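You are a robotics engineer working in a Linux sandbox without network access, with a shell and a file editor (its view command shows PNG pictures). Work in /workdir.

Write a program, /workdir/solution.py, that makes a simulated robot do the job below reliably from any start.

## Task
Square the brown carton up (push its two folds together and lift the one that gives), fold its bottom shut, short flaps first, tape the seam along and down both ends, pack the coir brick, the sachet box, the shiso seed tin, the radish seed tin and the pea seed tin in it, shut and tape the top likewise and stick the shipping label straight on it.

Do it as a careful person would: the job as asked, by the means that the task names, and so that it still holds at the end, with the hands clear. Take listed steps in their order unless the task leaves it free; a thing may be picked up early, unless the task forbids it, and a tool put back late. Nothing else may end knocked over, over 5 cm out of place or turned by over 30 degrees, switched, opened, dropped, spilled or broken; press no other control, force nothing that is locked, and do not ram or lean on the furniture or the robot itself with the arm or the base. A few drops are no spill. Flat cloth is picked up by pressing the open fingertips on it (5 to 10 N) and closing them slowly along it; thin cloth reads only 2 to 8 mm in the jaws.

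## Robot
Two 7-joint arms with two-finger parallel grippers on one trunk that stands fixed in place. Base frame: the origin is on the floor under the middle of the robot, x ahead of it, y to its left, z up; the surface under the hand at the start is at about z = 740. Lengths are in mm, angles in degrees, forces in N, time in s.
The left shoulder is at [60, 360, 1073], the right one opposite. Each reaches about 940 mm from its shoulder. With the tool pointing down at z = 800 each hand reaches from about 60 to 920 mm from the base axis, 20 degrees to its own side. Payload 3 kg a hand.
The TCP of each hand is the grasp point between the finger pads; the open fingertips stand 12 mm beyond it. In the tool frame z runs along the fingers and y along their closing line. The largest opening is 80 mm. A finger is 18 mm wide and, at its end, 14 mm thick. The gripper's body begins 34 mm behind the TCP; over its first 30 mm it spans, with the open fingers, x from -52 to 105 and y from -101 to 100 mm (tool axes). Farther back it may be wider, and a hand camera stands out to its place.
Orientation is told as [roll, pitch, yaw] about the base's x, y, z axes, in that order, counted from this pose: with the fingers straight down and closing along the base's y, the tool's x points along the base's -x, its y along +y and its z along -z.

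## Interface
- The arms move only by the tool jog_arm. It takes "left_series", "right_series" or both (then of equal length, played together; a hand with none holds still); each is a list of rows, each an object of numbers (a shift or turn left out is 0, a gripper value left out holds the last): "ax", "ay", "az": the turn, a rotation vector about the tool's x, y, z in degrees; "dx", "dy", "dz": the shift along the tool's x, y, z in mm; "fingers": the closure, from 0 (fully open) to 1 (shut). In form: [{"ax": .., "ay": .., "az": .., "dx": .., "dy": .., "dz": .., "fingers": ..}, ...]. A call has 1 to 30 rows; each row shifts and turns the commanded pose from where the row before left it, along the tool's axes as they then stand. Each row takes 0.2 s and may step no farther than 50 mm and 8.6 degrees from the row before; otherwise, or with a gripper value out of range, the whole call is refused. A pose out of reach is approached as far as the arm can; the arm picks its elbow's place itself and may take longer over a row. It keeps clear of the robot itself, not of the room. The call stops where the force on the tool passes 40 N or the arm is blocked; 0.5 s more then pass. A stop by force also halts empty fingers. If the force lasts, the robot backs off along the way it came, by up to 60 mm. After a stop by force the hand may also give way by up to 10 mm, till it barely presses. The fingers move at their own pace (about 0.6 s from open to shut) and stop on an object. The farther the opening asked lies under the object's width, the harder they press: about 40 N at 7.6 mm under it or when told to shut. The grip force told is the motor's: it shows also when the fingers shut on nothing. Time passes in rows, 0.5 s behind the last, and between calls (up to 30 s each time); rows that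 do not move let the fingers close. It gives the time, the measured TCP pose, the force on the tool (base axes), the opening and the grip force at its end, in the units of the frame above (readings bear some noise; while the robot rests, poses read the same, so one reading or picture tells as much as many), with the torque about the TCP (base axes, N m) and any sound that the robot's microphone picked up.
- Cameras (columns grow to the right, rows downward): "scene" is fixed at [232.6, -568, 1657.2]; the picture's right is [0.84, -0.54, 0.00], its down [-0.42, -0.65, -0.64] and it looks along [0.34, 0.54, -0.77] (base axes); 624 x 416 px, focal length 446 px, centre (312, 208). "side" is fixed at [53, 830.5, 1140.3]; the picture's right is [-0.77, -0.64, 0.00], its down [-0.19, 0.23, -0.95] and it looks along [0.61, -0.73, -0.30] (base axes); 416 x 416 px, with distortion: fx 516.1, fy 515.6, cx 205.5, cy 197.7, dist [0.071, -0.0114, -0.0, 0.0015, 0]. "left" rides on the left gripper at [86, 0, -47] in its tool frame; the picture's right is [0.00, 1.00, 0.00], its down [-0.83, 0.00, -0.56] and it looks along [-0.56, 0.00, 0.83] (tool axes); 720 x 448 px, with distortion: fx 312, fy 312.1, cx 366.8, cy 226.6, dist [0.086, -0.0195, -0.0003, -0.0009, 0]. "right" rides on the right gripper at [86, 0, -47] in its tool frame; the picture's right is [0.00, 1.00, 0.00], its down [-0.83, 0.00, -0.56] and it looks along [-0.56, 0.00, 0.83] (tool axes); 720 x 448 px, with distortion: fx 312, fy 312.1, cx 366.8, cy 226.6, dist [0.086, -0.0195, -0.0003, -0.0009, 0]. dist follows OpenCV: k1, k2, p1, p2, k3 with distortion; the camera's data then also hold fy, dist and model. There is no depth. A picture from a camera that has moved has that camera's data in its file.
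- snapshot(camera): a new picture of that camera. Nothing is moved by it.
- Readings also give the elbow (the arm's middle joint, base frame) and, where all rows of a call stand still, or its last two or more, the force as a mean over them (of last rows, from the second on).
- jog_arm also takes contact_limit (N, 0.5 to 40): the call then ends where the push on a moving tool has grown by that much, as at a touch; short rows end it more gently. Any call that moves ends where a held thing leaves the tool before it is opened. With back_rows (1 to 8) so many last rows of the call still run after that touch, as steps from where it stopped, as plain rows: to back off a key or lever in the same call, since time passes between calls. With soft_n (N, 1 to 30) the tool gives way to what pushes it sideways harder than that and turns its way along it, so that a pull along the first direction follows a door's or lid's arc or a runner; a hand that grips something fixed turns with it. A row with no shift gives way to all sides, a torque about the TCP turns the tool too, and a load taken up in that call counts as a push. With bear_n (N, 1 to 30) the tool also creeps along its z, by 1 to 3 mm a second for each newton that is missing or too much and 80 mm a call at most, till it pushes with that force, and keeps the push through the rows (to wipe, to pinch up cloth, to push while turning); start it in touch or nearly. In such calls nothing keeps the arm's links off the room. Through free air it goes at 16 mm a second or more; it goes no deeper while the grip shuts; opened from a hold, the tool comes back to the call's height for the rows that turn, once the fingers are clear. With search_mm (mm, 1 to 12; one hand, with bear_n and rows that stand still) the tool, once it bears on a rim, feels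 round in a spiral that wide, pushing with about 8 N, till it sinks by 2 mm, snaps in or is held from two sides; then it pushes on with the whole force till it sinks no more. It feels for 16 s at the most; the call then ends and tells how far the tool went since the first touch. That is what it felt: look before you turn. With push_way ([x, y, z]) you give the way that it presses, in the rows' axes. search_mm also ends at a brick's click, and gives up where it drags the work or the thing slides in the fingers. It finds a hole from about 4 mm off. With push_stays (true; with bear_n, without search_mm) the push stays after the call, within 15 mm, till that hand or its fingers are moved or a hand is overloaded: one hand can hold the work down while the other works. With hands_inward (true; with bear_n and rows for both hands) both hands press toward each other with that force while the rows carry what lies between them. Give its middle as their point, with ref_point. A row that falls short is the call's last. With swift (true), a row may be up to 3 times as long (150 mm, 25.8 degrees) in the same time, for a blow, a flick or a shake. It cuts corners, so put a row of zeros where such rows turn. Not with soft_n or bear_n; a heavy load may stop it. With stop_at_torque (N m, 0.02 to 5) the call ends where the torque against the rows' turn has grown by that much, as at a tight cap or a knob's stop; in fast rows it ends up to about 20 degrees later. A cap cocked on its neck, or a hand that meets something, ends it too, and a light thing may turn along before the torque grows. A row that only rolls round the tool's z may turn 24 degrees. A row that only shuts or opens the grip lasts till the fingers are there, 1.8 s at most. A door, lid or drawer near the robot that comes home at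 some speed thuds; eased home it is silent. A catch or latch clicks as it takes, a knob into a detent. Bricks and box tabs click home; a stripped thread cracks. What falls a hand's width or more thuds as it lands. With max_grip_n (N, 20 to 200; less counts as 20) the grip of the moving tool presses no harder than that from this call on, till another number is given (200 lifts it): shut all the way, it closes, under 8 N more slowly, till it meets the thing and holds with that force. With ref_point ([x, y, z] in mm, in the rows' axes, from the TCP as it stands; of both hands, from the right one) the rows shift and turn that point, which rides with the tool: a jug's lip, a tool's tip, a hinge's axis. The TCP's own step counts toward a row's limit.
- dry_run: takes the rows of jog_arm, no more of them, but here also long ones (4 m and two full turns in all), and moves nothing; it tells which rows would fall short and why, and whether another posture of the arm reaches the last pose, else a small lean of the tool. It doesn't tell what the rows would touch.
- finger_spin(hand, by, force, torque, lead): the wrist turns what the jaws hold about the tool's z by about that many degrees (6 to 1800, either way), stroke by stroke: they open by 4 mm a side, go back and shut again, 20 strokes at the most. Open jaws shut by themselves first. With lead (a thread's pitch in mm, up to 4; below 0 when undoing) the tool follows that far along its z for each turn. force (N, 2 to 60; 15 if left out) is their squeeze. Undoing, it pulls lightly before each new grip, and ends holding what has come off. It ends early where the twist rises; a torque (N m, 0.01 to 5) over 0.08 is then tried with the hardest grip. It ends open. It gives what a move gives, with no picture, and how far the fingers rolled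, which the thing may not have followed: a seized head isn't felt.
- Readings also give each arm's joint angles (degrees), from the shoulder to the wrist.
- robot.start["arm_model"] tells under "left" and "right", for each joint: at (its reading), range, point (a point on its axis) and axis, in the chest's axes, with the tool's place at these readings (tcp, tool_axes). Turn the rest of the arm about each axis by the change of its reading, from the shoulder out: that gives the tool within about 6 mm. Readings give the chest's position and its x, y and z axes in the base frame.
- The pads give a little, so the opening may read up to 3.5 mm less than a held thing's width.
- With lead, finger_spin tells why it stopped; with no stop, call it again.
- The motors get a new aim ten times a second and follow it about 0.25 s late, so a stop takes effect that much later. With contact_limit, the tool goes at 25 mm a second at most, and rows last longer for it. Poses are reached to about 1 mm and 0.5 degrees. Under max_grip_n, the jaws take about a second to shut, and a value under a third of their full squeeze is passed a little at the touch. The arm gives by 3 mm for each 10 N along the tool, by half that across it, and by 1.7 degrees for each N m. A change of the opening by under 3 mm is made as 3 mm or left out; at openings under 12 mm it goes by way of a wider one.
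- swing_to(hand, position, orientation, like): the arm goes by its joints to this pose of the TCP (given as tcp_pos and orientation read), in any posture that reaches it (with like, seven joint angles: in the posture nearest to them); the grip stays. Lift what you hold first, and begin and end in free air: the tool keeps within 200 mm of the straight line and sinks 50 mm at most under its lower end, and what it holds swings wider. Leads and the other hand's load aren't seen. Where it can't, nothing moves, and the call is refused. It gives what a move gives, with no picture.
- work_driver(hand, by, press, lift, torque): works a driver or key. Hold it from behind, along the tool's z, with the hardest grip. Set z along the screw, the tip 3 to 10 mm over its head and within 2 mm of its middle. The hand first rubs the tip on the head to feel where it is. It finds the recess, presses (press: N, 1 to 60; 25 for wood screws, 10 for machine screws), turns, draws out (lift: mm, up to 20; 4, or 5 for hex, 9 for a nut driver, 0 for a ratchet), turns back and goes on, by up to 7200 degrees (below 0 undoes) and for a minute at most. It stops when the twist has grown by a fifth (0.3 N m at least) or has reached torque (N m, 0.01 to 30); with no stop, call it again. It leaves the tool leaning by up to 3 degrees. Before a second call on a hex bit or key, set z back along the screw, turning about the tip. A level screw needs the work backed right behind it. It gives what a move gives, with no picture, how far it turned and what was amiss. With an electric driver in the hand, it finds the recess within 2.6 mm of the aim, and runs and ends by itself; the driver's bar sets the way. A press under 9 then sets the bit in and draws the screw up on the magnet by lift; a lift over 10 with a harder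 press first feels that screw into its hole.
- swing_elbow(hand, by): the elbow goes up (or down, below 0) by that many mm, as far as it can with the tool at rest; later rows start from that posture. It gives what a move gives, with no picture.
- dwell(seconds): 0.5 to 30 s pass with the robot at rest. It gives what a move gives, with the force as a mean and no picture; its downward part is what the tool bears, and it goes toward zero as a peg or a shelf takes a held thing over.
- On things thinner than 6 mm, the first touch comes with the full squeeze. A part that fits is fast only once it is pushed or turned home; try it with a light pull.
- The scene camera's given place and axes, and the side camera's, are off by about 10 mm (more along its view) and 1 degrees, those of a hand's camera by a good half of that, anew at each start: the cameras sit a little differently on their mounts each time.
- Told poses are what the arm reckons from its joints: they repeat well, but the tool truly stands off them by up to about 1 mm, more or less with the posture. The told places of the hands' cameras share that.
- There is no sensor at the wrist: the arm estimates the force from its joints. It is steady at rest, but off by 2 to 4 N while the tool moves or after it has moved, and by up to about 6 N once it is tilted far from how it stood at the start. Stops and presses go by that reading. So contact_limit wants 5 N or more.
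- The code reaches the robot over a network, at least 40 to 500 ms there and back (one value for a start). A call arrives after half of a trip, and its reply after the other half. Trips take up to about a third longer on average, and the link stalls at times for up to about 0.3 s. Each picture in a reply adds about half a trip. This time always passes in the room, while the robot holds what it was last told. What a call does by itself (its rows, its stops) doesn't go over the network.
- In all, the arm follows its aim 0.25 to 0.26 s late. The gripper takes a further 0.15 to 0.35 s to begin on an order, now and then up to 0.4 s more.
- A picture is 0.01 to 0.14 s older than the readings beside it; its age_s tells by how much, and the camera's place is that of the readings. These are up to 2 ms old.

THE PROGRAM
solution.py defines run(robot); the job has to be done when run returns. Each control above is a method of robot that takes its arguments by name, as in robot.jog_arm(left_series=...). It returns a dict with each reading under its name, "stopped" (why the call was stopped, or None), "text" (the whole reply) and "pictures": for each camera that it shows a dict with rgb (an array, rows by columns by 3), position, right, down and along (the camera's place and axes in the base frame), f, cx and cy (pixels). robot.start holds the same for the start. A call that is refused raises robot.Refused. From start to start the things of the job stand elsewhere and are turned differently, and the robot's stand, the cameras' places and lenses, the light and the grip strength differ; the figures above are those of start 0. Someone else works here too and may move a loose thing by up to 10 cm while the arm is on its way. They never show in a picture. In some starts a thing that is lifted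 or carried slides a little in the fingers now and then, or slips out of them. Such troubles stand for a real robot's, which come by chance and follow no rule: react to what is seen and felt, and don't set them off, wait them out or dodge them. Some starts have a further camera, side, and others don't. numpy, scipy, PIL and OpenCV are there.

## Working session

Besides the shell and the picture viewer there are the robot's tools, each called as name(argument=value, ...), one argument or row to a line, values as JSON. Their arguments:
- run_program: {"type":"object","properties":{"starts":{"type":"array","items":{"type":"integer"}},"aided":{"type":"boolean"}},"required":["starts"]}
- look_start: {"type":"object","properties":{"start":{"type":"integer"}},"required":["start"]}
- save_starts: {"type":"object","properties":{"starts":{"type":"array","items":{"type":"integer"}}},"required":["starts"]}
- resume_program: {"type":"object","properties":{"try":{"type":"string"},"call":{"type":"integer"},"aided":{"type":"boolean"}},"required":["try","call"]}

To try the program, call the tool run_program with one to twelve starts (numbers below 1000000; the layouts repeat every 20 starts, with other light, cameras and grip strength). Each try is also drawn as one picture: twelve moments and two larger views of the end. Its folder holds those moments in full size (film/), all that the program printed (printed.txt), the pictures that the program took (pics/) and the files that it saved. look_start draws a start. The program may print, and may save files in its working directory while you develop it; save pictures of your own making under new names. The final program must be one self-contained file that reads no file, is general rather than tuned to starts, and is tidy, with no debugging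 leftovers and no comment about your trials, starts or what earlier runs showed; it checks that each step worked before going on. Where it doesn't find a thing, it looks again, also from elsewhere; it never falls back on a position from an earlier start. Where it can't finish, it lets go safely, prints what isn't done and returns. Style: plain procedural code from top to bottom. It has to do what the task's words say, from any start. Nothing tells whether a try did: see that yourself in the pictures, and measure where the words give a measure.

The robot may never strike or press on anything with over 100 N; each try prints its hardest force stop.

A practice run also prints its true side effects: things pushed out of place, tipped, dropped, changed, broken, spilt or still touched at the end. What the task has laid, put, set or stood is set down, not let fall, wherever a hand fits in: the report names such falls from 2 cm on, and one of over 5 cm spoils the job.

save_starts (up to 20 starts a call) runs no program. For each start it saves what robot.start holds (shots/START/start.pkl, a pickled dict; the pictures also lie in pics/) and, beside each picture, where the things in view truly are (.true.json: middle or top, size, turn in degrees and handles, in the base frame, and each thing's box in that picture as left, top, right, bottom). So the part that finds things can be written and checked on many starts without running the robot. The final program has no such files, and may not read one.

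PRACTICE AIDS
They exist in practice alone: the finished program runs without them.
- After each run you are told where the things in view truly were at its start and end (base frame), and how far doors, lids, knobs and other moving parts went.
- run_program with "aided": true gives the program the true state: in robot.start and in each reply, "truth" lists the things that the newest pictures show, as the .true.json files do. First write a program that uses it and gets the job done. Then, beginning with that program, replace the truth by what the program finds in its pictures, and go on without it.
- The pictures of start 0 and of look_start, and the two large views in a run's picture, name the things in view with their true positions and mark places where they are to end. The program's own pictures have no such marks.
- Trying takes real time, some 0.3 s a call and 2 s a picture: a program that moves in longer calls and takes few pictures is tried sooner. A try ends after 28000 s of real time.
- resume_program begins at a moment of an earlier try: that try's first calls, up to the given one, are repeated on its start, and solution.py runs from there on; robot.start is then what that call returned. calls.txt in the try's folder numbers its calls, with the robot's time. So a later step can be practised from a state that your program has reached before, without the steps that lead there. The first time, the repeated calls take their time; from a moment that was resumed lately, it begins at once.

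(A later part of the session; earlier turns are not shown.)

```bash
cd /workdir/dev/src; cat core.py arm.py
```

```text
"""Makes up a flat carton, tapes its bottom, packs five goods in it, tapes its top and labels it."""
from contextlib import suppress

import cv2
import numpy as np
from scipy.spatial.transform import Rotation as Rot

TABLE = 740.0
SHELF_HEIGHT = 1378.0  # of the lamp under the shelf that overhangs the back of the table
HANDS = ('left', 'right')
SIDE = {'left': 1, 'right': -1}
OTHER = {'left': 'right', 'right': 'left'}
DOWN = np.diag([-1.0, 1.0, -1.0])  # tool axes with the fingers straight down

S = {}  # the robot, its latest reply, the commanded poses and what has been found


class Trouble(Exception):
    """A try did not work out."""


class FellShort(Trouble):
    """An arm could not follow its way."""


class Failure(Exception):
    """A step did not work out in several tries."""


# ---------------------------------------------------------------- geometry

def V(*a):
    return np.array(a, float)


def unit(v):
    return np.array(v, float) / np.linalg.norm(v)


def sind(a):
    return np.sin(np.radians(a))


def cosd(a):
    return np.cos(np.radians(a))


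def Rx(a):
    return Rot.from_euler('x', a, degrees=True).as_matrix()


def Ry(a):
    return Rot.from_euler('y', a, degrees=True).as_matrix()


def Rz(a):
    return Rot.from_euler('z', a, degrees=True).as_matrix()


def angles_of(R):
    """Roll, pitch and yaw."""
    yaw = np.degrees(np.arctan2(R[1, 0], R[0, 0]))
    rest = Rz(-yaw) @ R
    return np.degrees([np.arctan2(-rest[1, 2], rest[1, 1]), np.arctan2(-rest[2, 0], rest[0, 0])]).tolist() + [float(yaw)]


def nearest(angle, to, period):
    """The same angle, give or take whole periods, as near as can be to another."""
    return angle - period * np.round((angle - to) / period)


def frame(z, x):
    """Axes with this z and with their x as near as can be to that one."""
    z = unit(z)
    x = unit(x - z * np.dot(x, z))
    return np.column_stack([x, np.cross(z, x), z])


def place(R, on_tool, at):
    """The pose with tool axes R that puts a point of the tool at a place."""
    return at - R @ on_tool, R


def within(base, pose):
    """A pose given in the axes of another one, told in the base frame."""
    return base[0] + base[1] @ pose[0], base[1] @ pose[1]


def flat(at, heading):
    return np.array(at, float), Rz(heading)


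def lying_at(figures, height=0):
    """The pose of a thing whose figures are x, y and heading."""
    return flat(V(*figures[:2], height), figures[2])


def heading_of(pose):
    return angles_of(pose[1])[2]


def shifted(pose, by):
    return pose[0] + by, pose[1]


def raised(pose, by):
    return shifted(pose, V(0, 0, by))


def turn_between(a, b):
    return Rot.from_matrix(a[1].T @ b[1]).as_rotvec()


def between(a, b, t):
    return a[0] + (b[0] - a[0]) * t, a[1] @ Rot.from_rotvec(turn_between(a, b) * t).as_matrix()


def fractions(a, b, mm, deg):
    """Even steps from pose a to pose b, none longer than mm or deg."""
    n = max(np.linalg.norm(b[0] - a[0]) / mm, np.degrees(np.linalg.norm(turn_between(a, b))) / deg, 1)
    return np.arange(1, np.ceil(n) + 1) / np.ceil(n)


# ---------------------------------------------------------------- moving

def act(control, **arguments):
    try:
        S['reply'] = getattr(S['robot'], control)(**arguments)
    except S['robot'].Refused as refusal:
        raise Trouble(refusal)
    return S['reply']


def pose_of(hand):
    turn = Rot.from_euler('xyz', S['reply'][hand + '_orientation'], degrees=True)
    return np.array(S['reply'][hand + '_tcp_pos'], float), turn.as_matrix() @ DOWN


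def force(hand):
    return np.array(S['reply'][hand + '_force'], float)


def width(hand):
    return S['reply'][hand + '_gripper_width']


def joints(hand):
    return np.array(S['reply'][hand + '_joint angles'], float)


def row(a, b):
    shift, turn = a[1].T @ (b[0] - a[0]), np.degrees(turn_between(a, b))
    return dict(zip(('dx', 'dy', 'dz', 'ax', 'ay', 'az'), map(float, [*shift, *turn])))


def move(ways, mm=40, deg=8, opening=None, **options):
    """Takes each hand in ways through its list of poses, all in step. Tells whether a touch ended the move."""
    poses = {hand: [S[hand]] for hand in ways}
    for aims in zip(*ways.values()):
        legs = {hand: (poses[hand][-1], aim) for hand, aim in zip(ways, aims)}
        steps = max((fractions(*leg, mm, deg) for leg in legs.values()), key=len)
        for hand, leg in legs.items():
            poses[hand] += [between(*leg, t) for t in steps]
    rows = {hand: [row(a, b) for a, b in zip(way, way[1:])] for hand, way in poses.items()}
    if opening is not None:
        for hand in rows:
            rows[hand][0]['fingers'] = 1 - opening / 80
    count = min(map(len, rows.values()))
    batch = int(np.ceil(count / np.ceil(count / 30)))
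    for i in range(0, count, batch):
        reply = act('jog_arm', **{hand + '_series': rows[hand][i:i + batch] for hand in rows}, **options)
        if reply['stopped'] or 'out of reach' in reply['text']:
            for hand in ways:
                S[hand] = pose_of(hand)
                if hand + ' hand out of reach' in reply['text']:
                    S['dead ends'][hand].append(joints(hand))
            if not reply['stopped']:
                raise FellShort('a hand fell short of its aim')
            if 'contact_limit' in options and 'left the tool' not in reply['stopped']:
                return True
            raise Trouble(reply['stopped'])
    for hand, way in poses.items():
        S[hand] = way[-1]
    return False


def go(hand, *poses, **options):
    return move({hand: poses}, **options)


def both(pairs, **options):
    """Takes the two hands through a list of (left, right) poses."""
    return move(dict(zip(HANDS, zip(*pairs))), **options)


def set_opening(hands, opening):
    act('jog_arm', **{hand + '_series': [{'fingers': 1 - opening / 80}] for hand in hands})


def settle():
    act('jog_arm', left_series=[{}] * 3, right_series=[{}] * 3)


# ---------------------------------------------------------------- postures

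GRIPPER = [V(0, 0, -240), V(0, 0, -150), V(0, 65, -70), V(0, -65, -70), V(60, 0, -65), V(0, 0, -35)]  # balls that cover a hand


def chain(hand, q):
    """TCP places, tool axes, joint points and joint axes of an arm, for many sets of joint angles at once."""
    model, chest = S['model'][hand], S['chest']
    turn, offset = np.tile(np.eye(3), (len(q), 1, 1)), np.zeros((len(q), 3))
    points, axes = [], []
    for i in range(7):
        point, axis = model['point'][i] + chest, unit(model['axis'][i])
        points.append(turn @ point + offset)
        axes.append(turn @ axis)
        turn = turn @ Rot.from_rotvec(np.radians(q[:, i:i + 1] - model['at'][i]) * axis).as_matrix()
        offset = points[-1] - turn @ point
    return turn @ (model['tcp'] + chest) + offset, turn @ np.transpose(model['tool_axes']), np.stack(points, 1), np.stack(axes, 1)


def solve(hand, pose, q, rounds, bounded=False):
    """Moves sets of joint angles to a pose by least steps. Gives them, what each misses by and how far it is from singular."""
    low, high = np.transpose(S['model'][hand]['range'])
    for _ in range(rounds):
        p, R, points, axes = chain(hand, q)
        miss = np.hstack([(pose[0] - p) / 300, Rot.from_matrix(pose[1] @ R.transpose(0, 2, 1)).as_rotvec()])
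        J = np.concatenate([np.cross(axes, (p[:, None] - points) / 300), axes], 2)
        step = J @ np.linalg.solve(J.transpose(0, 2, 1) @ J + 1e-3 * np.eye(6), miss[..., None])
        q = q + np.degrees(np.clip(step[..., 0], -0.4, 0.4))
        if bounded:
            q = np.clip(q, low, high)
    return q, np.linalg.norm(miss, axis=1) * 300, np.linalg.svd(J, compute_uv=False)[:, -1]


def limbs(hand, q):
    """Centres of balls, about 60 mm in radius, that cover the arm (eight), the gripper and what it holds."""
    p, R, points, _ = chain(hand, q)
    shoulder, elbow, wrist = points[:, 1], points[:, 3], points[:, 4]
    upper = [shoulder + (elbow - shoulder) * t for t in (0.5, 1)]
    fore = [elbow + (wrist - elbow) * t for t in (0.25, 0.5, 0.75, 1)]
    tool = [p + R @ at for at in GRIPPER + S['load'][hand]]
    return np.stack(upper + fore + tool, 1)


def leeway(hand, q, others):
    """Degrees to each joint's limit and to where the arm has got stuck, then half the mm to what is fixed and to the other arm."""
    low, high = np.transpose(S['model'][hand]['range'])
    balls = limbs(hand, q)
    x, y, z = balls.transpose(2, 0, 1)
    mast = np.hypot(x + 150, y) - 110
    column = np.sqrt((x - 60) ** 2 + (y + SIDE[hand] * 360) ** 2 + np.maximum(z - 1100, 0) ** 2) - 170
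    table = np.minimum(z[:, :6].min(1) - 110, z[:, 6:8].min(1) - 85) - TABLE
    shelf = np.hypot(np.maximum(S['shelf'] - x, 0), np.maximum(SHELF_HEIGHT - z, 0)) - 62
    apart = np.linalg.norm(balls[:, :6, None] - others, axis=3).min((1, 2)) - 170
    stuck = abs(q[:, None] - np.reshape(S['dead ends'][hand], (-1, 7))).max(2).min(1, initial=999) - 15
    gaps = np.column_stack([mast.min(1), column.min(1), table, shelf.min(1), apart])
    return np.column_stack([np.minimum(q - low, high - q), stuck, gaps / 2])


def postures(hand, poses, others, q=None):
    """Follows a list of poses from many postures, while the other hand follows another.

    Gives the joint angles along the way and each posture's least leeway."""
    if q is None:
        low, high = np.transpose(S['model'][hand]['range'])
        q = low + (high - low) * np.random.default_rng(0).uniform(0.1, 0.9, (200, 7))
        q = solve(hand, poses[0], q, 30, bounded=True)[0]
    way, least, other_q = [], np.full((len(q), 14), 999.0), joints(OTHER[hand])[None]
    other_is_ready = np.allclose(others[0][0], S[OTHER[hand]][0])
    legs = zip(poses, poses[1:], others, others[1:])
    steps = [(between(a, b, t), between(c, d, t)) for a, b, c, d in legs for t in fractions(a, b, 50, 10)]
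    for pose, other in [(poses[0], others[0])] + steps:
        q, miss, regular = solve(hand, pose, q, 4)
        way.append(q)
        other_q = solve(OTHER[hand], other, other_q, 3)[0]
        balls = limbs(OTHER[hand], other_q)[0] if other_is_ready else other[0] + GRIPPER @ other[1].T
        least = np.minimum(least, np.column_stack([leeway(hand, q, balls), np.where(miss < 3, 120 * regular - 8, -99)]))
    return np.stack(way, 1), least


def room(hand, q):
    """Half the mm that each posture keeps from the carton, the leaflet, the low things, the other arm and what is fixed."""
    balls, others = limbs(hand, q), limbs(OTHER[hand], joints(OTHER[hand])[None])[0]
    x, y, z = balls.transpose(2, 0, 1)
    carton = np.hypot(np.maximum(np.hypot(x - S['centre'][0], y - S['centre'][1]) - 140, 0), np.maximum(z - 995, 0))
    leaflet = np.hypot(np.maximum(S['shelf'] + 150 - x, 0), np.maximum(z - 1005, 0))
    apart = np.linalg.norm(balls[:, :, None] - others, axis=3).min((1, 2))
    fixed = 2 * leeway(hand, q, others)[:, 8:].min(1)
    return np.minimum.reduce([carton.min(1) - 50, leaflet.min(1) - 50, z.min(1) - 880, apart - 130, fixed]) / 2


def swing_leeway(hand, start, ends):
    """The least room on the way by the joints between one posture and each of many."""
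    return np.min([room(hand, start + (ends - start) * t) for t in np.linspace(0, 1, 17)[1:-1]], 0)


def swing(hand, q):
    """Takes an arm to a posture along the straight way of its joints, in short swings. Tells whether it got there."""
    start = joints(hand)
    count = int(np.ceil(abs(q - start).max() / 45))
    for step in np.linspace(start, q, count + 1)[1:]:
        p, R = (part[0] for part in chain(hand, step[None])[:2])
        turn = angles_of(R @ DOWN)
        try:
            stopped = act('swing_to', hand=hand, position=p.tolist(), orientation=turn, like=step.tolist())['stopped']
        except Trouble:
            continue
        S[hand] = pose_of(hand)
        if stopped:
            raise Trouble(stopped)
        if abs(joints(hand) - step).max() > 60:
            break
    return abs(joints(hand) - q).max() < 25


def swings_to(hand, q, seed):
    """The postures to pass on the way to posture q, in one swing or two, and the least leeway on that way."""
    now = joints(hand)
    single = swing_leeway(hand, now, q[None])[0]
    if single > 12 and not seed:
        return [q], single
    low, high = np.transpose(S['model'][hand]['range'])
    detours = np.random.default_rng(seed).normal(0, 22, (400, 7))
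    halts = np.clip((now + q) / 2 + detours, low + 15, high - 15)
    least = np.minimum(swing_leeway(hand, now, halts), swing_leeway(hand, q, halts))
    best = np.argmax(np.minimum(least, 15) - 0.05 * np.linalg.norm(detours, axis=1))
    return ([halts[best], q], least[best]) if seed or least[best] > single + 3 else ([q], single)


def aside(hand, pose):
    """The same pose, high up and on the hand's own side of the carton, where it may turn freely."""
    (x, y, z), R = pose
    outward = max(SIDE[hand] * (y - S['centre'][1]), 250)
    return V(np.clip(x, 440 + 60 * max(R[0, 2], 0), 620), S['centre'][1] + SIDE[hand] * outward, max(z, 1030)), R


def withdraw(*hands):
    ways = {hand: [aside(hand, S[hand])] for hand in hands if np.linalg.norm(aside(hand, S[hand])[0] - S[hand][0]) > 30}
    if ways:
        move(ways)


def prepare(hand, poses, others):
    """Brings a hand to the first of these poses, in a posture that can follow them all while the other hand follows its own."""
    for attempt in range(4):
        now = joints(hand)
        direct = postures(hand, [S[hand]] + poses, others[:1] + others, now[None])[1].min()
        if direct > 12:
            break
        way, least = postures(hand, poses, others)
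        first, along = way[:, 0], least.min(1)
        merit = np.minimum(along, 20) - 0.012 * abs(first - now).sum(1)
        plans = []
        for i in np.argsort(-merit):
            if along[i] > direct + 2 and len(plans) < 5 and all(abs(first[i] - plan[1][-1]).max() > 25 for plan in plans):
                halts, free = swings_to(hand, first[i], attempt)
                plans.append((min(merit[i], free + 5) - len(halts), halts, free))
        if not plans:
            break
        merit, halts, free = max(plans, key=lambda plan: plan[0])
        if free > -10 and all(swing(hand, q) for q in halts):
            break
    go(hand, poses[0])


def get_ready(ways):
    """Brings each hand in ways through free air to the first of its poses, so that it can follow them all."""
    with suppress(FellShort):
        withdraw(*ways)
    round_trips = {hand: [aside(hand, poses[0]), *poses, aside(hand, poses[-1])] for hand, poses in ways.items()}
    for hand, poses in round_trips.items():
        prepare(hand, poses, round_trips.get(OTHER[hand], [S[OTHER[hand]]] * len(poses)))
    move({hand: poses[:1] for hand, poses in ways.items()})


def ready(hand, poses):
    get_ready({hand: poses})


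def ready_both(pairs):
    get_ready(dict(zip(HANDS, zip(*pairs))))
```

```bash
cd /workdir/dev/src; cat hold.py carry.py job.py
```

```text
# ---------------------------------------------------------------- taking, putting back and trying again

def look_closely(hand, name, pick):
    """Lowers an open hand till it is just over a thing, and looks whether that is still there."""
    go(hand, raised(pick, 45))
    settle()
    was = S['at'][name]
    quality, figures = locate(look_of(name), was, [snap(hand)], 60)
    if quality < 0.2 or np.linalg.norm(figures[:2] - was[:2]) > 8:
        raise Trouble('the %s has been moved' % name)


def reach_round(hand, name, pick):
    if go(hand, pick, mm=4, contact_limit=12):
        raise Trouble('the fingers did not pass round the %s' % name)


def grasp(hand, name, pick, size=None, max_grip_n=200):
    """Brings the fingers round a thing and shuts them. Checks its size, if that is known."""
    reach_round(hand, name, pick)
    act('jog_arm', **{hand + '_series': [{'fingers': 1}]}, max_grip_n=max_grip_n)
    settle()
    S['held'][hand], S['way back'][hand] = name, [pick]
    if size and abs(width(hand) - size) > 5:
        raise Trouble('the %s hand missed its grip on the %s' % (hand, name))


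def take(hand, name, pick, size):
    """Grips a thing of this size and lifts it a little."""
    look_closely(hand, name, pick)
    grasp(hand, name, pick, size)
    go(hand, raised(pick, 20), mm=8)


def follow(hand, way, mm=28, deg=6):
    """Carries a thing through these poses, and notes them as the way back."""
    for pose in way:
        go(hand, pose, mm=mm, deg=deg)
        S['way back'][hand].append(pose)


def release(hand, opening):
    set_opening([hand], opening)
    S['held'][hand], S['load'][hand] = None, []


def put_back(hand):
    """Takes a thing back along the way it came, lowers it till it rests, and lets go."""
    pick, *way = S['way back'][hand]
    go(hand, *way[::-1], raised(pick, 18), mm=30, deg=6)
    go(hand, pick, mm=3, contact_limit=12)
    release(hand, min(width(hand) + 22, 80))
    go(hand, raised(pick, 45), *way[:1])


def still_holds(hand):
    """Whether a hand holds what it took, once its fingers have come to rest. If that has left them, notes where."""
    name = S['held'][hand]
    if name:
        settle()
        if width(hand) > 10:
            return True
        S['at'][name][:2] = S[hand][0][:2]
        S['astray'].add(name)
        release(hand, 0)
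    return False


def draw_back(hand):
    away = V(0, 0, 40) if still_holds(hand) else -35 * S[hand][1][:, 2]
    if S['held'][hand] or S[hand][0][2] < 1050:
        with suppress(Trouble):
            go(hand, shifted(S[hand], away), mm=12)
        with suppress(Trouble):
            go(hand, raised(S[hand], max(1000 - S[hand][0][2], 0)), mm=15)


def let_go():
    """Sets down what the hands carry and draws them back."""
    S.update({hand: pose_of(hand) for hand in HANDS})
    if S['carrying']:
        S['carrying'] = False
        with suppress(Trouble):
            both([[raised(S[hand], -150) for hand in HANDS]], mm=4, contact_limit=10)
    for hand in HANDS[::-1]:
        draw_back(hand)
    for hand in HANDS * 2:
        try:
            if still_holds(hand):
                put_back(hand)
        except Trouble:
            draw_back(hand)


def achieve(done, action, tries=4):
    """Repeats an action, letting go after any trouble, till the look at its result is satisfied."""
    trouble = Trouble('it did not work out in %d tries' % tries)
    for attempt in range(tries + 1):
        try:
            if done():
                return
            if attempt < tries:
                action()
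        except Trouble as latest:
            trouble = latest
            let_go()
    raise Failure(trouble)


# ---------------------------------------------------------------- moving the carton between both hands

WORKING, LABELLING = -50, 30  # the carton's headings while it is folded, packed and taped, and while it is labelled


def clamp(centre, heading, roll, gap, tilt):
    """Both hands' poses round a place, their fingertips gap mm off the long walls. At roll 0 the cameras are underneath."""
    pair = []
    for side in (1, -1):
        R = Rz(heading) @ Ry(roll) @ frame(V(0, -side * cosd(tilt), -sind(tilt)), V(0, 0, -1))
        pair.append(place(R, V(0, 0, 12), centre + Rz(heading) @ V(0, side * (HALF_WIDTH + gap + 9 * abs(sind(tilt))), 0)))
    return pair


def clamp_way(stations, tilt):
    """Clamp poses in short steps through a list of (centre, heading, roll, gap)."""
    way = []
    for a, b in zip(stations, stations[1:]):
        count = int(max(np.linalg.norm(b[0] - a[0]) / 20, abs(b[1] - a[1]) / 5, abs(b[2] - a[2]) / 5, abs(b[3] - a[3]) / 3, 1))
        way += [clamp(*(u + (v - u) * (k + 1) / count for u, v in zip(a, b)), tilt) for k in range(count)]
    return way


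def clear_of(station, up, by, tilt):
    centre, heading, roll, gap = station
    return clamp(centre + V(0, 0, up), heading, roll, gap + by, tilt)


def carry(stations, tilt=0, slack=0):
    """Takes the carton between the fingertips of both hands and carries it through a list of (grip centre, heading, roll).

    The hands are slack mm farther apart at the first station."""
    stations = [(*station, -2.5 + slack * (k == 0)) for k, station in enumerate(stations)]
    first, last, way = stations[0], stations[-1], clamp_way(stations, tilt)
    before = [clear_of(first, 120, 90, tilt), clear_of(first, 0, 40, tilt), clear_of(first, 0, 0, tilt)]
    after = [clear_of(last, 0, 12, tilt), clear_of(last, 70, 40, tilt), clear_of(last, 1000 - last[0][2], 90, tilt)]
    ready_both(before + way[::3] + after)
    make_sure_of_carton()
    both(before[1:2], opening=64)
    both(before[2:], mm=4)
    settle()
    S['carrying'] = True
    both(way[:-1], mm=20, deg=5)
    both(way[-1:], mm=3)
    S['carrying'] = False
    both(after[:1], mm=5)
    both(after[1:])


def stand_bottom_up():
    """Straightens the tube, whose bottom faces the robot, and tips it on to its top flaps at the work spot."""
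    tube, heading, slope = find_carton(), S['heading'], np.tan(np.radians(S['skew']))
    leaning, straight = (within(tube, flat(V(0, y, 900), 0))[0] for y in (0, -160 * slope))
    end = S['spot'] + V(46.5, 0, 0)
    carry([(leaning, heading, 90), (straight, heading, 90), (straight + V(0, 0, 60), heading, 90), (end + V(-15, 0, 955), 0, 135),
           (end + V(0, 0, 900), 0, 180), (end + V(0, 0, 875), 0, 180), (end + V(0, 0, 865), 0, 180)], slack=39 * abs(slope) + 2)
    S.update(centre=S['spot'], heading=0, skew=0)


def stand_on_end():
    """Tips the carton from its top flaps on to an end wall."""
    set_carton(0)
    grip, heading, spot = within(find_carton(), flat(V(-46, 0, 892), 0))[0], S['heading'], S['spot']
    carry([(grip, heading, 0), (grip + V(0, 0, 70), heading, 10), (spot + V(-15, 10, 980), 0, 45), (spot + V(10, 20, 945), 0, 80),
           (spot + V(15, 20, 912), 0, 90), (spot + V(15, 20, 900), 0, 90)])
    S.update(centre=spot + V(-40, 20, 0), heading=0)


def stand_upright():
    """Tips the carton from its end wall on to its taped bottom."""
    grip, heading, spot = within(find_carton(), flat(V(-8, 0, 900), 0))[0], S['heading'], S['spot']
    carry([(grip, heading, 90), (grip + V(6, 0, 35), heading, 100), (spot + V(0, 10, 935), 0, 135), (spot + V(35, 0, 880), 0, 165),
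           (spot + V(46, 0, 850), 0, 176), (spot + V(46, 0, 837), 0, 180), (spot + V(46, 0, 825), 0, 180)], tilt=-12)
    S.update(centre=spot, heading=0)


def swivel(heading, ends=0):
    """Slides the carton to the work spot and turns it to a heading, between the sides of both hands' fingers.

    They guide its long walls, or its ends if the hands are turned on it by 90 degrees either way; squeezed, it would creep out."""
    find_carton()
    stiff = S['form'] == 'upright' or S['flaps'][SHORT].min() > 55
    gap = (HALF_LENGTH - HALF_WIDTH) * bool(ends) + 1.5 * stiff
    tilt, depth = (55, 14) if S['flaps'][LONG].min() < 20 else (78, 28)
    height = V(0, 0, S['top'] - depth)
    first, last = (S['centre'] + height, S['heading'] + ends, 0, gap), (S['spot'] + height, heading + ends, 0, gap)
    way = clamp_way([first, last], tilt)
    before = [clear_of(first, 110, 42, tilt - 8), clear_of(first, 0, 19, tilt), clear_of(first, 0, 0, tilt)]
    after = [clear_of(last, 0, 19, tilt), clear_of(last, 110, 42, tilt - 8)]
    ready_both(before + way[::3] + after)
    make_sure_of_carton()
    both(before[1:2], opening=56 if ends else 80, mm=20)
    both(before[2:], mm=4)
    both(way, mm=15, deg=5)
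    both(after[:1], mm=5)
    both(after[1:])
    S.update(centre=S['spot'], heading=nearest(heading, -5, 180))


def errors(heading):
    """How far the carton is from the work spot, lengthwise and crosswise, and from a heading."""
    find_carton()
    return abs(Rz(-S['heading']) @ (S['centre'] - S['spot']) + V(0, 0, S['heading'] - heading))


def set_carton(heading):
    """Brings the carton to the work spot and a heading. Fingers slip along its walls, so it is pushed lengthwise by its ends."""
    tolerance = V(14, 14, 4) if heading == WORKING else V(40, 30, 4)

    def shift():
        lengthwise, _, turn = errors(WORKING)
        if lengthwise < tolerance[0]:
            swivel(heading)
        else:
            swivel(WORKING, ends=90 * (turn < 15))

    achieve(lambda: (errors(heading) < tolerance).all(), shift)


def turn_carton_round():
    """Turns the shut carton end for end."""
    achieve(lambda: errors(WORKING + 90)[2] < 10, lambda: swivel(WORKING + 90))
    swivel(WORKING + 180, ends=-90)


# ---------------------------------------------------------------- the job

def make_up_carton():
    achieve(lambda: 'spot' in S, survey)
    achieve(lambda: has_form('tube'), square_up)
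    achieve(lambda: has_form('bottom up'), stand_bottom_up)


def turn_carton_over():
    achieve(lambda: has_form('on end'), stand_on_end)
    achieve(lambda: has_form('upright'), stand_upright)
    open_top()


def label_carton():
    achieve(is_labelled, stick_label)


STEPS = [
    ('squaring the carton', make_up_carton),
    ('folding its bottom', fold_bottom),
    ('taping its bottom', tape_seam),
    ('turning it over', turn_carton_over),
    ('packing the goods', pack_goods),
    ('folding its top', fold_top),
    ('taping its top', tape_seam),
    ('sticking the label on', label_carton),
]


def begin(robot):
    """Sets up the state, with a first guess at the carton in the middle of the table."""
    S.clear()
    S.update(robot=robot, reply=robot.start, model=robot.start['arm_model'], chest=V(*robot.start['chest position']), shelf=515)
    S.update(form='flat', centre=V(520, 0, 0), heading=10, skew=0, flaps=np.zeros(4))
    S.update(carrying=False, pinching=False, packed=set(), astray=set(), upturned={})
    S.update({'seen at': None, 'held': dict.fromkeys(HANDS), 'way back': {}})
    S.update({key: {hand: [] for hand in HANDS} for key in ('load', 'dead ends')})
    for hand in HANDS:
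        S[hand] = pose_of(hand)


def run(robot):
    begin(robot)
    for number, (_, step) in enumerate(STEPS):
        try:
            step()
        except (Trouble, Failure) as reason:
            let_go()
            print('Stopped, because %s. Not done: %s.' % (reason, ', '.join(what for what, _ in STEPS[number:])))
            return
    print('The carton is packed, taped and labelled.')
```

```bash
cd /workdir/dev/src; cat pack.py; cat dbg.py; cat t1.py; cat ../mk.sh; ls /workdir/runs/144_start807/pics | tail -n 60; sed -n 505,565p /workdir/runs/144_start807/calls.txt | tr '\n' ';'
```

```text
# ---------------------------------------------------------------- packing

# Each good's width and height; its middle's place in the carton as it is let go; how far it leans then, so that the gripper
# passes over the end wall; how far the gripper is pitched, so that its camera passes over the long wall; how deep it is held.
GOODS = {
    'coir brick': (52, 34, V(22.5, 26, 775), 18, 22, 12),
    'sachet box': (48, 30, V(-26, 33.5, 780.5), 10.5, 16, 8),
    'shiso seed tin': (54, 40, V(-19, -49, 778), 14, 22, 12),
    'radish seed tin': (54, 40, V(0, 43, 801), 0, 15, 17),
    'pea seed tin': (54, 40, V(0, -15, 804), 0, 15, 17),
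}
# The fingers, the gripper's body, its camera and the wrist, in the tool's axes: middle x, half x, half y and front z.
HAND = [(0, 9, 54, 12), (0, 22, 102, -34), (66, 46, 22, -45), (0, 52, 52, -105)]


def waiting(name):
    """The goods other than this one that are still to be packed."""
    return [other for other in GOODS if other != name and other not in S['packed']]


def patch(view, colour, grid):
    """The area of a grid with 2 mm meshes that shows a colour."""
    return 4 * (sample(likeness(view, colour) * view['seen'], project(view, grid)) > 0.5).sum()


def shows_in_carton(name, view):
    """Whether a picture shows a good inside the carton. Shaded card looks like coir, so the brick is told by its paper band."""
    grid = plan_grid(V(0, 0, 785), 100, 2)[:, 15:-15] @ Rz(S['heading']).T + S['centre']
    return patch(view, 'white' if name == 'coir brick' else LOOKS[name]['colour'], grid) > 400


def on_its_side(name):
    """The look of a good that has tipped over about its y axis."""
    size, height = GOODS[name][:2]
    parts = [TIN_BAND] if 'tin' in name else [part - V(0, 0, height / 2) for part in LOOKS[name]['parts']]
    return rigid(LOOKS[name]['colour'], 0.7, 90, *[part @ Ry(90).T + V(0, 0, size / 2) for part in parts], height=ground)


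def toward_lid(name, figures, views):
    """The figures of a lying tin's middle, headed toward its lid, from those of its coloured band."""
    lid = disc(0, 0, 25.3, 24.2) @ Ry(90).T + V(0, 0, ground(*figures[:2]) + 27)
    heading = max(figures[2] + V(0, 180), key=lambda to: coverage(laid([lid], *figures[:2], to), views, LOOKS[name]['colour']))
    return V(figures[0] + 5.3 * cosd(heading), figures[1] + 5.3 * sind(heading), heading)


def look_for_stray(name):
    """Looks for a good round where it was lost, then under the carton's flaps, then on the board. Gives how it lies."""
    looks = {'upright': LOOKS[name], 'on its side': on_its_side(name)}
    if 'tin' in name:
        looks['upturned'] = rigid(LOOKS[name]['colour'], 0.33, 0, TIN_BAND + V(0, 0, 25.3), height=ground)
    searches = (S['at'][name], VIEWPOINTS), (S['centre'] + V(0, 90, 0), LOW_VIEWPOINTS), (S['at']['picking board'], VIEWPOINTS)
    for guess, viewpoints in searches:
        views = [past(carton_top(), view) for view in look_round({'left': guess}, viewpoints)['left']]
        areas = [patch(view, LOOKS[name]['colour'], plan_grid(V(*guess[:2], 770), 250, 2)) for view in views]
        views = [view for view, area in zip(views, areas) if area >= 0.25 * max(areas)]
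        fits = {stance: locate(look, guess, views, 250) for stance, look in looks.items()}
        stance = max(fits, key=lambda stance: fits[stance][0] * looks[stance]['clear'])
        quality, figures = fits[stance]
        if quality > FITS:
            S['at'][name] = toward_lid(name, figures, views) if stance == 'on its side' and 'tin' in name else figures
            S['upturned'] = {name: looks[stance]} if stance == 'upturned' else {}
            return stance
    raise Trouble('the %s has fallen out of sight' % name)


def obstacles(name):
    """Points on the carton, on its flaps and on the goods that wait on the board, but for this one."""
    parts = LOOKS['upright']['shape'](*carton_guess('upright'))
    parts += [part for other in waiting(name) for part in LOOKS[other]['shape'](*S['at'][other])]
    return np.concatenate([np.linspace(part[:, None], part[None], 13).reshape(-1, 3) for part in parts])


def clearance(pose, points):
    """The mm that a hand keeps from some points, as it comes to a pose along its fingers."""
    x, y, z = ((points - pose[0]) @ pose[1]).T
    return min(np.max([abs(x - middle) - half_x, abs(y) - half_y, z - front], 0).min() for middle, half_x, half_y, front in HAND)


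def free_place(name):
    """The figures of the nearest place on the board at which a good has room round it."""
    def merit(at):
        return min(np.linalg.norm(points - at, axis=1).min(), 75) - 0.2 * np.linalg.norm(at - S['at'][name][:2])

    board, points = S['at']['picking board'], obstacles(name)[:, :2]
    return V(*max(laid([block(range(-60, 61, 10), range(-90, 91, 10), (0,))], *board)[0][:, :2], key=merit), board[2])


def clearest_grip(name, at, leans, wanted):
    """The grip within reach on a good at this place that keeps best off the obstacles. Gives its pose, heading and lean."""
    def merit(grip):
        pose, heading, lean = grip
        return min(clearance(pose, points), 20) - 0.1 * abs(lean) - 0.04 * abs(nearest(heading - wanted, 0, 360))

    points, headings = obstacles(name), range(-180, 180, 15) if 'tin' in name else at[2] + V(-90, 90)
    middle = V(*at[:2], ground(*at[:2]) + 27)
    grips = [((middle, Rz(heading) @ Ry(lean) @ DOWN), heading, lean) for heading in headings for lean in leans]
    for grip in sorted(grips, key=merit, reverse=True):
        if postures('left', [shifted(grip[0], V(30, 0, 160)), grip[0]], [S['right']] * 2)[1].min(1).max() > 3:
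            return grip
    raise Trouble('the %s lies out of reach' % name)


def fetch(name):
    """Takes a good from the table, coming in under the carton's flaps if need be, and sets it down on the board."""
    pick, heading, lean = clearest_grip(name, S['at'][name], (-26, -13, 0, 13, 26), -60)
    to = free_place(name)
    put = clearest_grip(name, to, [lean], heading)[0]
    near = shifted(pick, -50 * pick[1][:, 2])
    clear = shifted(near, 80 * unit(pick[0] * V(1, 1, 0) - S['centre']))
    way = [near, clear, raised(clear, 110), raised(put, 150)]
    ready('left', way[-2::-1] + [pick] + way + [put])
    go('left', clear, opening=80, mm=20)
    go('left', near, mm=8)
    grasp('left', name, pick)
    follow('left', way)
    S['way back']['left'] = [put, way[-1]]
    put_back('left')
    S['at'][name] = to


def slide_free(name):
    """Slides a good, under the fingertips, away from whatever leaves the hand no room to take it."""
    at, to, points = S['at'][name], free_place(name), obstacles(name)
    presses = [(V(*at[:2], BOARD_TOP + GOODS[name][1] + 9), Rz(heading) @ DOWN) for heading in range(-90, 46, 15)]
    first = max(presses, key=lambda pose: clearance(pose, points[points[:, 2] > 800]))
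    last = shifted(first, V(*(to - at)[:2], 0))
    ready('left', [raised(first, 150), first, last, raised(last, 150)])
    go('left', raised(first, 25), opening=0, mm=20)
    go('left', first, last, raised(last, 15), mm=4)
    go('left', raised(last, 150))
    S['at'][name] = V(*to[:2], at[2])


def stand_up(name):
    """Tips a good that lies on its side over its far edge, with fingertips that rise along the arc of its near end."""
    (size, height), figures, points = GOODS[name][:2], S['at'][name], obstacles(name)
    edge = within(lying_at(figures, ground(*figures[:2])), flat(V(-height / 2, 0, 0), 0))
    arc = [Ry(-angle) @ V(height, 0, size - 12 + angle / 15) for angle in range(-10, 61, 10)]
    tips = [arc[0] + V(6, 0, 150), arc[0] + V(6, 0, 0), *arc, arc[-1] + V(0, 0, 130)]
    turn = nearest(0, -figures[2] - 30, 180)
    ways = [[within(edge, (tip + V(9, 0, 12), Rz(turn + by) @ DOWN)) for tip in tips] for by in (0, 180)]
    way = max(ways, key=lambda way: min(clearance(way[1], points), clearance(way[-2], points), 2))
    ready('left', way)
    go('left', raised(way[1], 40), opening=0, mm=20)
    go('left', *way[1:-1], mm=5)
    go('left', way[-1], mm=20)


def recover(name):
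    """Looks for a good after a failed try, and unless it is in the carton gets it to stand on the board."""
    find_carton()
    ready('left', [looking_at('left', S['centre'], VIEWPOINTS[1])])
    if shows_in_carton(name, snap('left')):
        return S['packed'].add(name)
    for _ in range(5):
        stance = look_for_stray(name)
        if off_board(S['at'][name]) > -10:
            fetch(name)
            find_carton()
        elif stance == 'on its side':
            stand_up(name)
        else:
            return
    raise Trouble('the %s cannot be stood on the board' % name)


def pack(name):
    """Takes a good with the left hand and sets it down in its place in the carton."""
    size, height, slot, lean, pitch, bite = GOODS[name]
    box = flat(find_carton()[0], S['heading'] - S['skew'] + 180)
    facing = -90 if slot[1] > 0 or not lean else 90
    grip = place(Ry(pitch) @ DOWN, V(0, 0, 12), V(0, 0, height / 2 - bite))
    drop = within(box, within((slot, Ry(-np.sign(slot[0]) * lean) @ Rz(facing)), grip))
    over = shifted(drop, box[1] @ V(0, -8 * np.sign(slot[1]) * bool(lean), 150))
    yaw, points = nearest(heading_of(box) + facing, 0, 360), obstacles(name)

    def way_for(good):
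        headings, wanted = (range(-80, 81, 5), yaw) if 'tin' in name else (nearest(good[2] + V(-90, 90), yaw / 2, 360), yaw / 2)
        picks = {heading: within(flat(V(*good[:2], ground(*good[:2]) + height / 2), heading), grip) for heading in headings}
        pick = picks[max(picks, key=lambda heading: min(clearance(picks[heading], points), 12) - 0.05 * abs(heading - wanted))]
        return [raised(pick, 170), raised(pick, 110), pick, raised(pick, 150), over, drop]

    pick, *to_carton = approach('left', name, size + 18, way_for)[2:5]
    if clearance(pick, points) < 0 and abs(free_place(name) - S['at'][name])[:2].max() > 10:
        return slide_free(name)
    make_sure_of_carton()
    take('left', name, pick, size)
    follow('left', to_carton)
    go('left', raised(over, -100), mm=20)
    go('left', raised(drop, 38), drop, mm=4, contact_limit=7)
    settle()
    if S['left'][0][2] > drop[0][2] + 15 or abs(width('left') - size) > 5:
        raise Trouble('the %s did not reach its place' % name)
    release('left', size + 5)
    settle()
    go('left', shifted(drop, box[1] @ V(-np.sign(slot[0]) * 30 * sind(lean), 0, 30)), mm=8)
    go('left', over)
    if name in S['upturned'] or shows_in_carton(name, snap('left')):
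        S['packed'].add(name)


def pack_goods():
    def get_in(name):
        if name in S['astray']:
            recover(name)
        if name not in S['packed']:
            S['astray'].add(name)
            pack(name)

    for name in GOODS:
        achieve(lambda: name in S['packed'], lambda: get_in(name), 6)


# ---------------------------------------------------------------- dev only
import pickle, builtins, time as _time, traceback
np.set_printoptions(precision=1, suppress=True, linewidth=220)
_log = open('log.txt', 'w')
TR, SEEN, NCALL, DEPTH = {}, set(), [0], [0]
def trace(*a):
    builtins.print(' ' * DEPTH[0] + '#%d' % NCALL[0], *a, file=_log); _log.flush()
def note(r):
    for t in r.get('truth') or []:
        o = TR.get(t['name']); TR[t['name']] = t; SEEN.add(t['name'])
        if o and 'centre' in t and not t['name'].startswith('brown carton ') and np.linalg.norm(V(*t['centre']) - o['centre']) > 12:
            d = min(np.linalg.norm(S[h][0] - c) for h in HANDS for c in (t['centre'], o['centre']))
            if d > (260 if 'carton' in t['name'] or 'gun' in t['name'] else 100) or 'board' in t['name']: trace('MOVED', t['name'], o['centre'], o.get('yaw'), '->', t['centre'], t.get('yaw'), t.get('tilt'))
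class Spy:
    def __init__(self, robot):
        self.robot, self.Refused = robot, robot.Refused
        self.start = dict(robot.start); self.start.setdefault('arm_model', pickle.load(open('/workdir/shots/0/start.pkl', 'rb'))['arm_model'])
    def __getattr__(self, control):
        def call(**arguments):
            try: r = getattr(self.robot, control)(**arguments)
            except self.Refused as e:
                trace('refused', control, str(e)[:100]); raise
            NCALL[0] += 1; note(r)
            if control == 'snapshot':
                p = dict(r['pictures'][arguments['camera']]); p['truth'] = r.get('truth'); p['all'] = dict(TR)
                p['reply'] = {k: v for k, v in S['reply'].items() if k not in ('pictures', 'truth', 'text')}
                p['S'] = {k: v for k, v in S.items() if k not in ('robot', 'reply', 'views', 'seen at', 'model', 'upturned')}
                stack = [f.name for f in traceback.extract_stack() if f.name not in ('<listcomp>', '<dictcomp>', 'wrapper', 'call', 'snap', 'look_at_carton')]
                pickle.dump(p, open('p%04d%s_%s.pkl' % (NCALL[0], arguments['camera'][0], stack[-1]), 'wb'))
            else:
                SEEN.clear()
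                ex = [l[:160] for l in r['text'].split('\n') if l and not l.startswith(('left_', 'right_', 'clock', 'chest', 'left joints', 'right joints'))]
                ex = [l for l in ex if not l.startswith('heard') or set(l[7:].split(', ')) - {'rip', 'snap'}]
                ex = [l for l in ex if not l.startswith('stops so far')]
                if ex: trace(ex)
            return r
        return call
def state():
    pickle.dump(({k: v for k, v in S.items() if k not in ('robot', 'reply', 'views', 'seen at', 'upturned')}, TR), open('state%d.pkl' % NCALL[0], 'wb'))
def restore(run, n):
    s, tr = pickle.load(open('/workdir/runs/%s/state%d.pkl' % (run, n), 'rb'))
    S.update(s); TR.update(tr); NCALL[0] = n
def true_carton():
    c = TR.get('brown carton')
    fl = ' '.join('%s%s=%.0f' % (n.split()[2][:2], n.split()[3][0].upper(), t['now']) for n, t in sorted(TR.items()) if n.endswith('flap') and abs(t['now']) > 1.5 and n in SEEN)
    return c and 'true %s %s/%s %s' % (c['centre'], c['yaw'], c['tilt'], fl)
def wrap(name, after=None, enter=False):
    f = globals()[name]
    def wrapper(*a, **k):
        if enter:
            trace(name, *[x for x in a if isinstance(x, (str, int, float, slice))], 't=%.0f' % S['reply']['clock']); state(); DEPTH[0] += 1
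        n = NCALL[0]
        try: r = f(*a, **k)
        except Trouble as e:
            if not getattr(e, 'told', 0):
                e.told = 1; trace('TROUBLE', e, [(x.name, x.lineno) for x in traceback.extract_tb(e.__traceback__) if x.name != 'wrapper'][:4], 'L', S['left'][0], force('left'), 'R', S['right'][0], force('right'))
                for cam in ('scene',): S['robot'].snapshot(camera=cam)
            raise
        finally: DEPTH[0] -= enter
        if after: after(r, n, *a, **k)
        return r
    globals()[name] = wrapper
for _n in 'survey lay_sheet_straight square_up stand_bottom_up stand_on_end stand_upright swivel splay_flaps raise_flaps fold_short_flaps drag_gun look_for_gun lay_gun_over pull_off_prop slide_gun turn_gun tape_half pack recover fetch slide_free stand_up stick_label let_go'.split() + globals().get('MORE', []):
    wrap(_n, enter=True)
Q = [0]
QS = []
def _q(r, n, *a, **k): Q[0] = r[0]; QS.append(round(float(r[0]), 2))
wrap('locate', _q)
_locate = locate
def locate(thing, guess, views, reach=130):
    r = _locate(thing, guess, views, reach)
    if reach == 60 and thing['colour'] != 'pale': trace('close look', thing['colour'], 'q %.2f' % r[0], r[1] - guess)
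    return r
wrap('locate_carton', lambda r, n, *a: r[0] < .75 and (r[2] == S['form'] and 0 or trace('low', r[2], '%.2f' % r[0])))
wrap('find_carton', lambda r, n, *a: n != NCALL[0] and trace('carton', S['form'], carton_guess(S['form']), true_carton()))
def _found(r, n, hand, name, *a):
    t = TR.get({'tape gun': 'red tape gun', 'label': 'shipping label'}.get(name, name)); f = S['at'][name]
    e = t and V(*(f[:2] - t['centre'][:2]), 0 if 'tin' in name else nearest(f[2] - t['yaw'] - 90 * (name == 'label'), 0, 180))
    trace('found', name, 'q %.2f' % Q[0], f, 'err', e)
wrap('find', _found)
wrap('fit_all', lambda r, n, things, *a: len(things) > 1 and trace('calibrated', r[1][a[1][0]['hand']], '%.2f' % r[2]))
wrap('taped_share', lambda r, n, *a: r > 0 and r < 1 and trace('taped share %.2f' % r))
wrap('feel_for', lambda r, n, *a: trace('felt', r, force('right'), 'FL', force('left')))
wrap('slide_of_label', lambda r, n, *a: trace('slide', r, 'q %.2f' % Q[0]))
wrap('is_labelled', lambda r, n: trace('labelled', r, 'q %.2f' % Q[0], TR.get('shipping label') and {k: TR['shipping label'][k] for k in ('centre', 'yaw', 'tilt')}))
def _packed(r, n, name, view):
    box = flat(S['centre'], S['heading'] - S['skew'] + 180)
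    trace('in carton', r, [(m[:4], (box[1].T @ (V(*TR[m]['centre']) - box[0])).round().tolist(), TR[m]['tilt']) for m in GOODS if m in SEEN and TR[m]['centre'][1] < box[0][1] + 110])
wrap('shows_in_carton', _packed)
wrap('look_for_stray', lambda r, n, name: trace('stray', r, S['at'][name], 'q %.2f' % Q[0], 'true', {k: TR[name][k] for k in ('centre', 'yaw', 'tilt')}, 'local', Rz(-S['heading']) @ (V(*S['at'][name][:2], 0) - S['centre'])))
_fit = fit
def fit(*a):
    r = _fit(*a); QS.append(round(float(r[0]), 2)); return r
wrap('look_for_gun', lambda r, n: trace('gun', r, sorted(QS[-48:][1::2])[::-1][:24:3], 'true', 'red tape gun' in TR and [TR['red tape gun'][k] for k in ('centre', 'yaw', 'tilt')]))
wrap('clearest_grip', lambda r, n, name, *a: trace('grip', r[1:], 'clear %.0f' % clearance(r[0], obstacles(name))))
_postures = postures
def postures(hand, poses, others, q=None):
    r = _postures(hand, poses, others, q)
    if q is None and r[1].min(1).max() < 3: trace('tight', hand, '%.0f/%d' % (r[1].min(1).max(), r[1][r[1].min(1).argmax()].argmin()))
    return r
_run = run
def run(robot):
    spy = Spy(robot); t0 = _time.process_time()
    try:
        if 'trial' in globals():
            begin(spy); note(robot.start); trial()
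        else: _run(spy)
    except Exception as e:
        trace('CRASH', ''.join(traceback.format_exc().splitlines(True)[-9:]))
    trace('END t=%.0f cpu %.0f' % (S['reply']['clock'], _time.process_time() - t0))
def trial():
    restore(*FROM); S['seen at'] = None; S['upturned'] = {}
    _follow = follow
    def dropping(hand, way, **k):
        if S['held'][hand] == WHO and not S.get('dropped'):
            S['dropped'] = True
            a, b = way
            end = between(a, b, 1 - BEFORE / np.linalg.norm(a[0] - b[0]))
            _follow(hand, [a, end])
            trace('DROP at', Rz(-S['heading'] - 180) @ (end[0] - S['centre']))
            set_opening([hand], 80); settle(); set_opening([hand], 0)
            raise Trouble('dropped')
        _follow(hand, way, **k)
    globals()['follow'] = dropping
    try:
        pack_goods(); fold_top()
    except Failure as f: trace('FAILED', f)
FROM, WHO, BEFORE = ("142_start711", 460), "coir brick", 70
#!/bin/bash
# mk.sh [final | trial.py]
cd /workdir/dev/src; f="core.py arm.py see.py fit.py shapes.py find.py hold.py square.py carry.py flaps.py tape.py pack.py label.py job.py"
if [ "$1" = final ]; then cat $f > /workdir/solution.py; else cat $f dbg.py $@ > /workdir/solution.py; fi
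python3 -m py_compile /workdir/solution.py && echo ok; python3 -m pyflakes /workdir/solution.py 2>/dev/null | head
638_left.json
638_left.png
644_left.json
644_left.png
646_left.json
646_left.png
648_left.json
648_left.png
650_left.json
650_left.png
652_left.json
652_left.png
668_left.json
668_left.png
669_right.json
669_right.png
674_left.json
674_left.png
681_left.json
681_left.png
683_left.json
683_left.png
685_left.json
685_left.png
687_left.json
687_left.png
689_left.json
689_left.png
705_left.json
705_left.png
706_right.json
706_right.png
711_left.json
711_left.png
717_left.json
717_left.png
719_left.json
719_left.png
721_left.json
721_left.png
723_left.json
723_left.png
725_left.json
725_left.png
740_left.json
740_left.png
741_right.json
741_right.png
746_left.json
746_left.png
753_left.json
753_left.png
755_left.json
755_left.png
757_left.json
757_left.png
759_left.json
759_left.png
761_left.json
761_left.png
505 863.2 s jog_arm;506 866.9 s dwell;507 870.1 s jog_arm;508 871.8 s jog_arm;509 873.7 s jog_arm;510 875.6 s swing_to;511 877.0 s swing_to;512 877.9 s jog_arm;513 878.8 s jog_arm;514 880.5 s jog_arm;515 880.8 s snapshot;516 881.1 s snapshot;517 884.2 s swing_to;518 886.0 s swing_to;519 888.1 s swing_to;520 889.0 s jog_arm;521 890.2 s jog_arm;522 891.9 s jog_arm;523 893.1 s jog_arm;524 893.3 s snapshot;525 893.6 s snapshot;526 893.8 s snapshot;527 896.0 s jog_arm;528 897.3 s jog_arm;529 897.5 s snapshot;530 900.7 s jog_arm;531 902.6 s jog_arm;532 903.9 s jog_arm;533 905.2 s jog_arm;534 906.9 s jog_arm;535 908.8 s jog_arm;536 910.1 s jog_arm;537 911.0 s jog_arm;538 912.3 s jog_arm;539 913.6 s jog_arm;540 914.5 s jog_arm;541 918.1 s jog_arm;542 919.0 s jog_arm;543 919.9 s jog_arm;544 921.4 s jog_arm;545 921.6 s snapshot;546 921.8 s snapshot;547 924.2 s swing_to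;548 925.6 s swing_to;549 926.5 s jog_arm;550 928.5 s jog_arm;551 928.7 s snapshot;552 930.6 s jog_arm;553 933.5 s jog_arm;554 934.5 s jog_arm;555 935.4 s jog_arm;556 935.6 s snapshot;557 938.2 s jog_arm;558 938.3 s snapshot;559 940.8 s jog_arm;560 941.0 s snapshot;561 943.9 s jog_arm;562 944.1 s snapshot;563 947.1 s jog_arm;564 947.2 s snapshot;565 952.6 s jog_arm;
```

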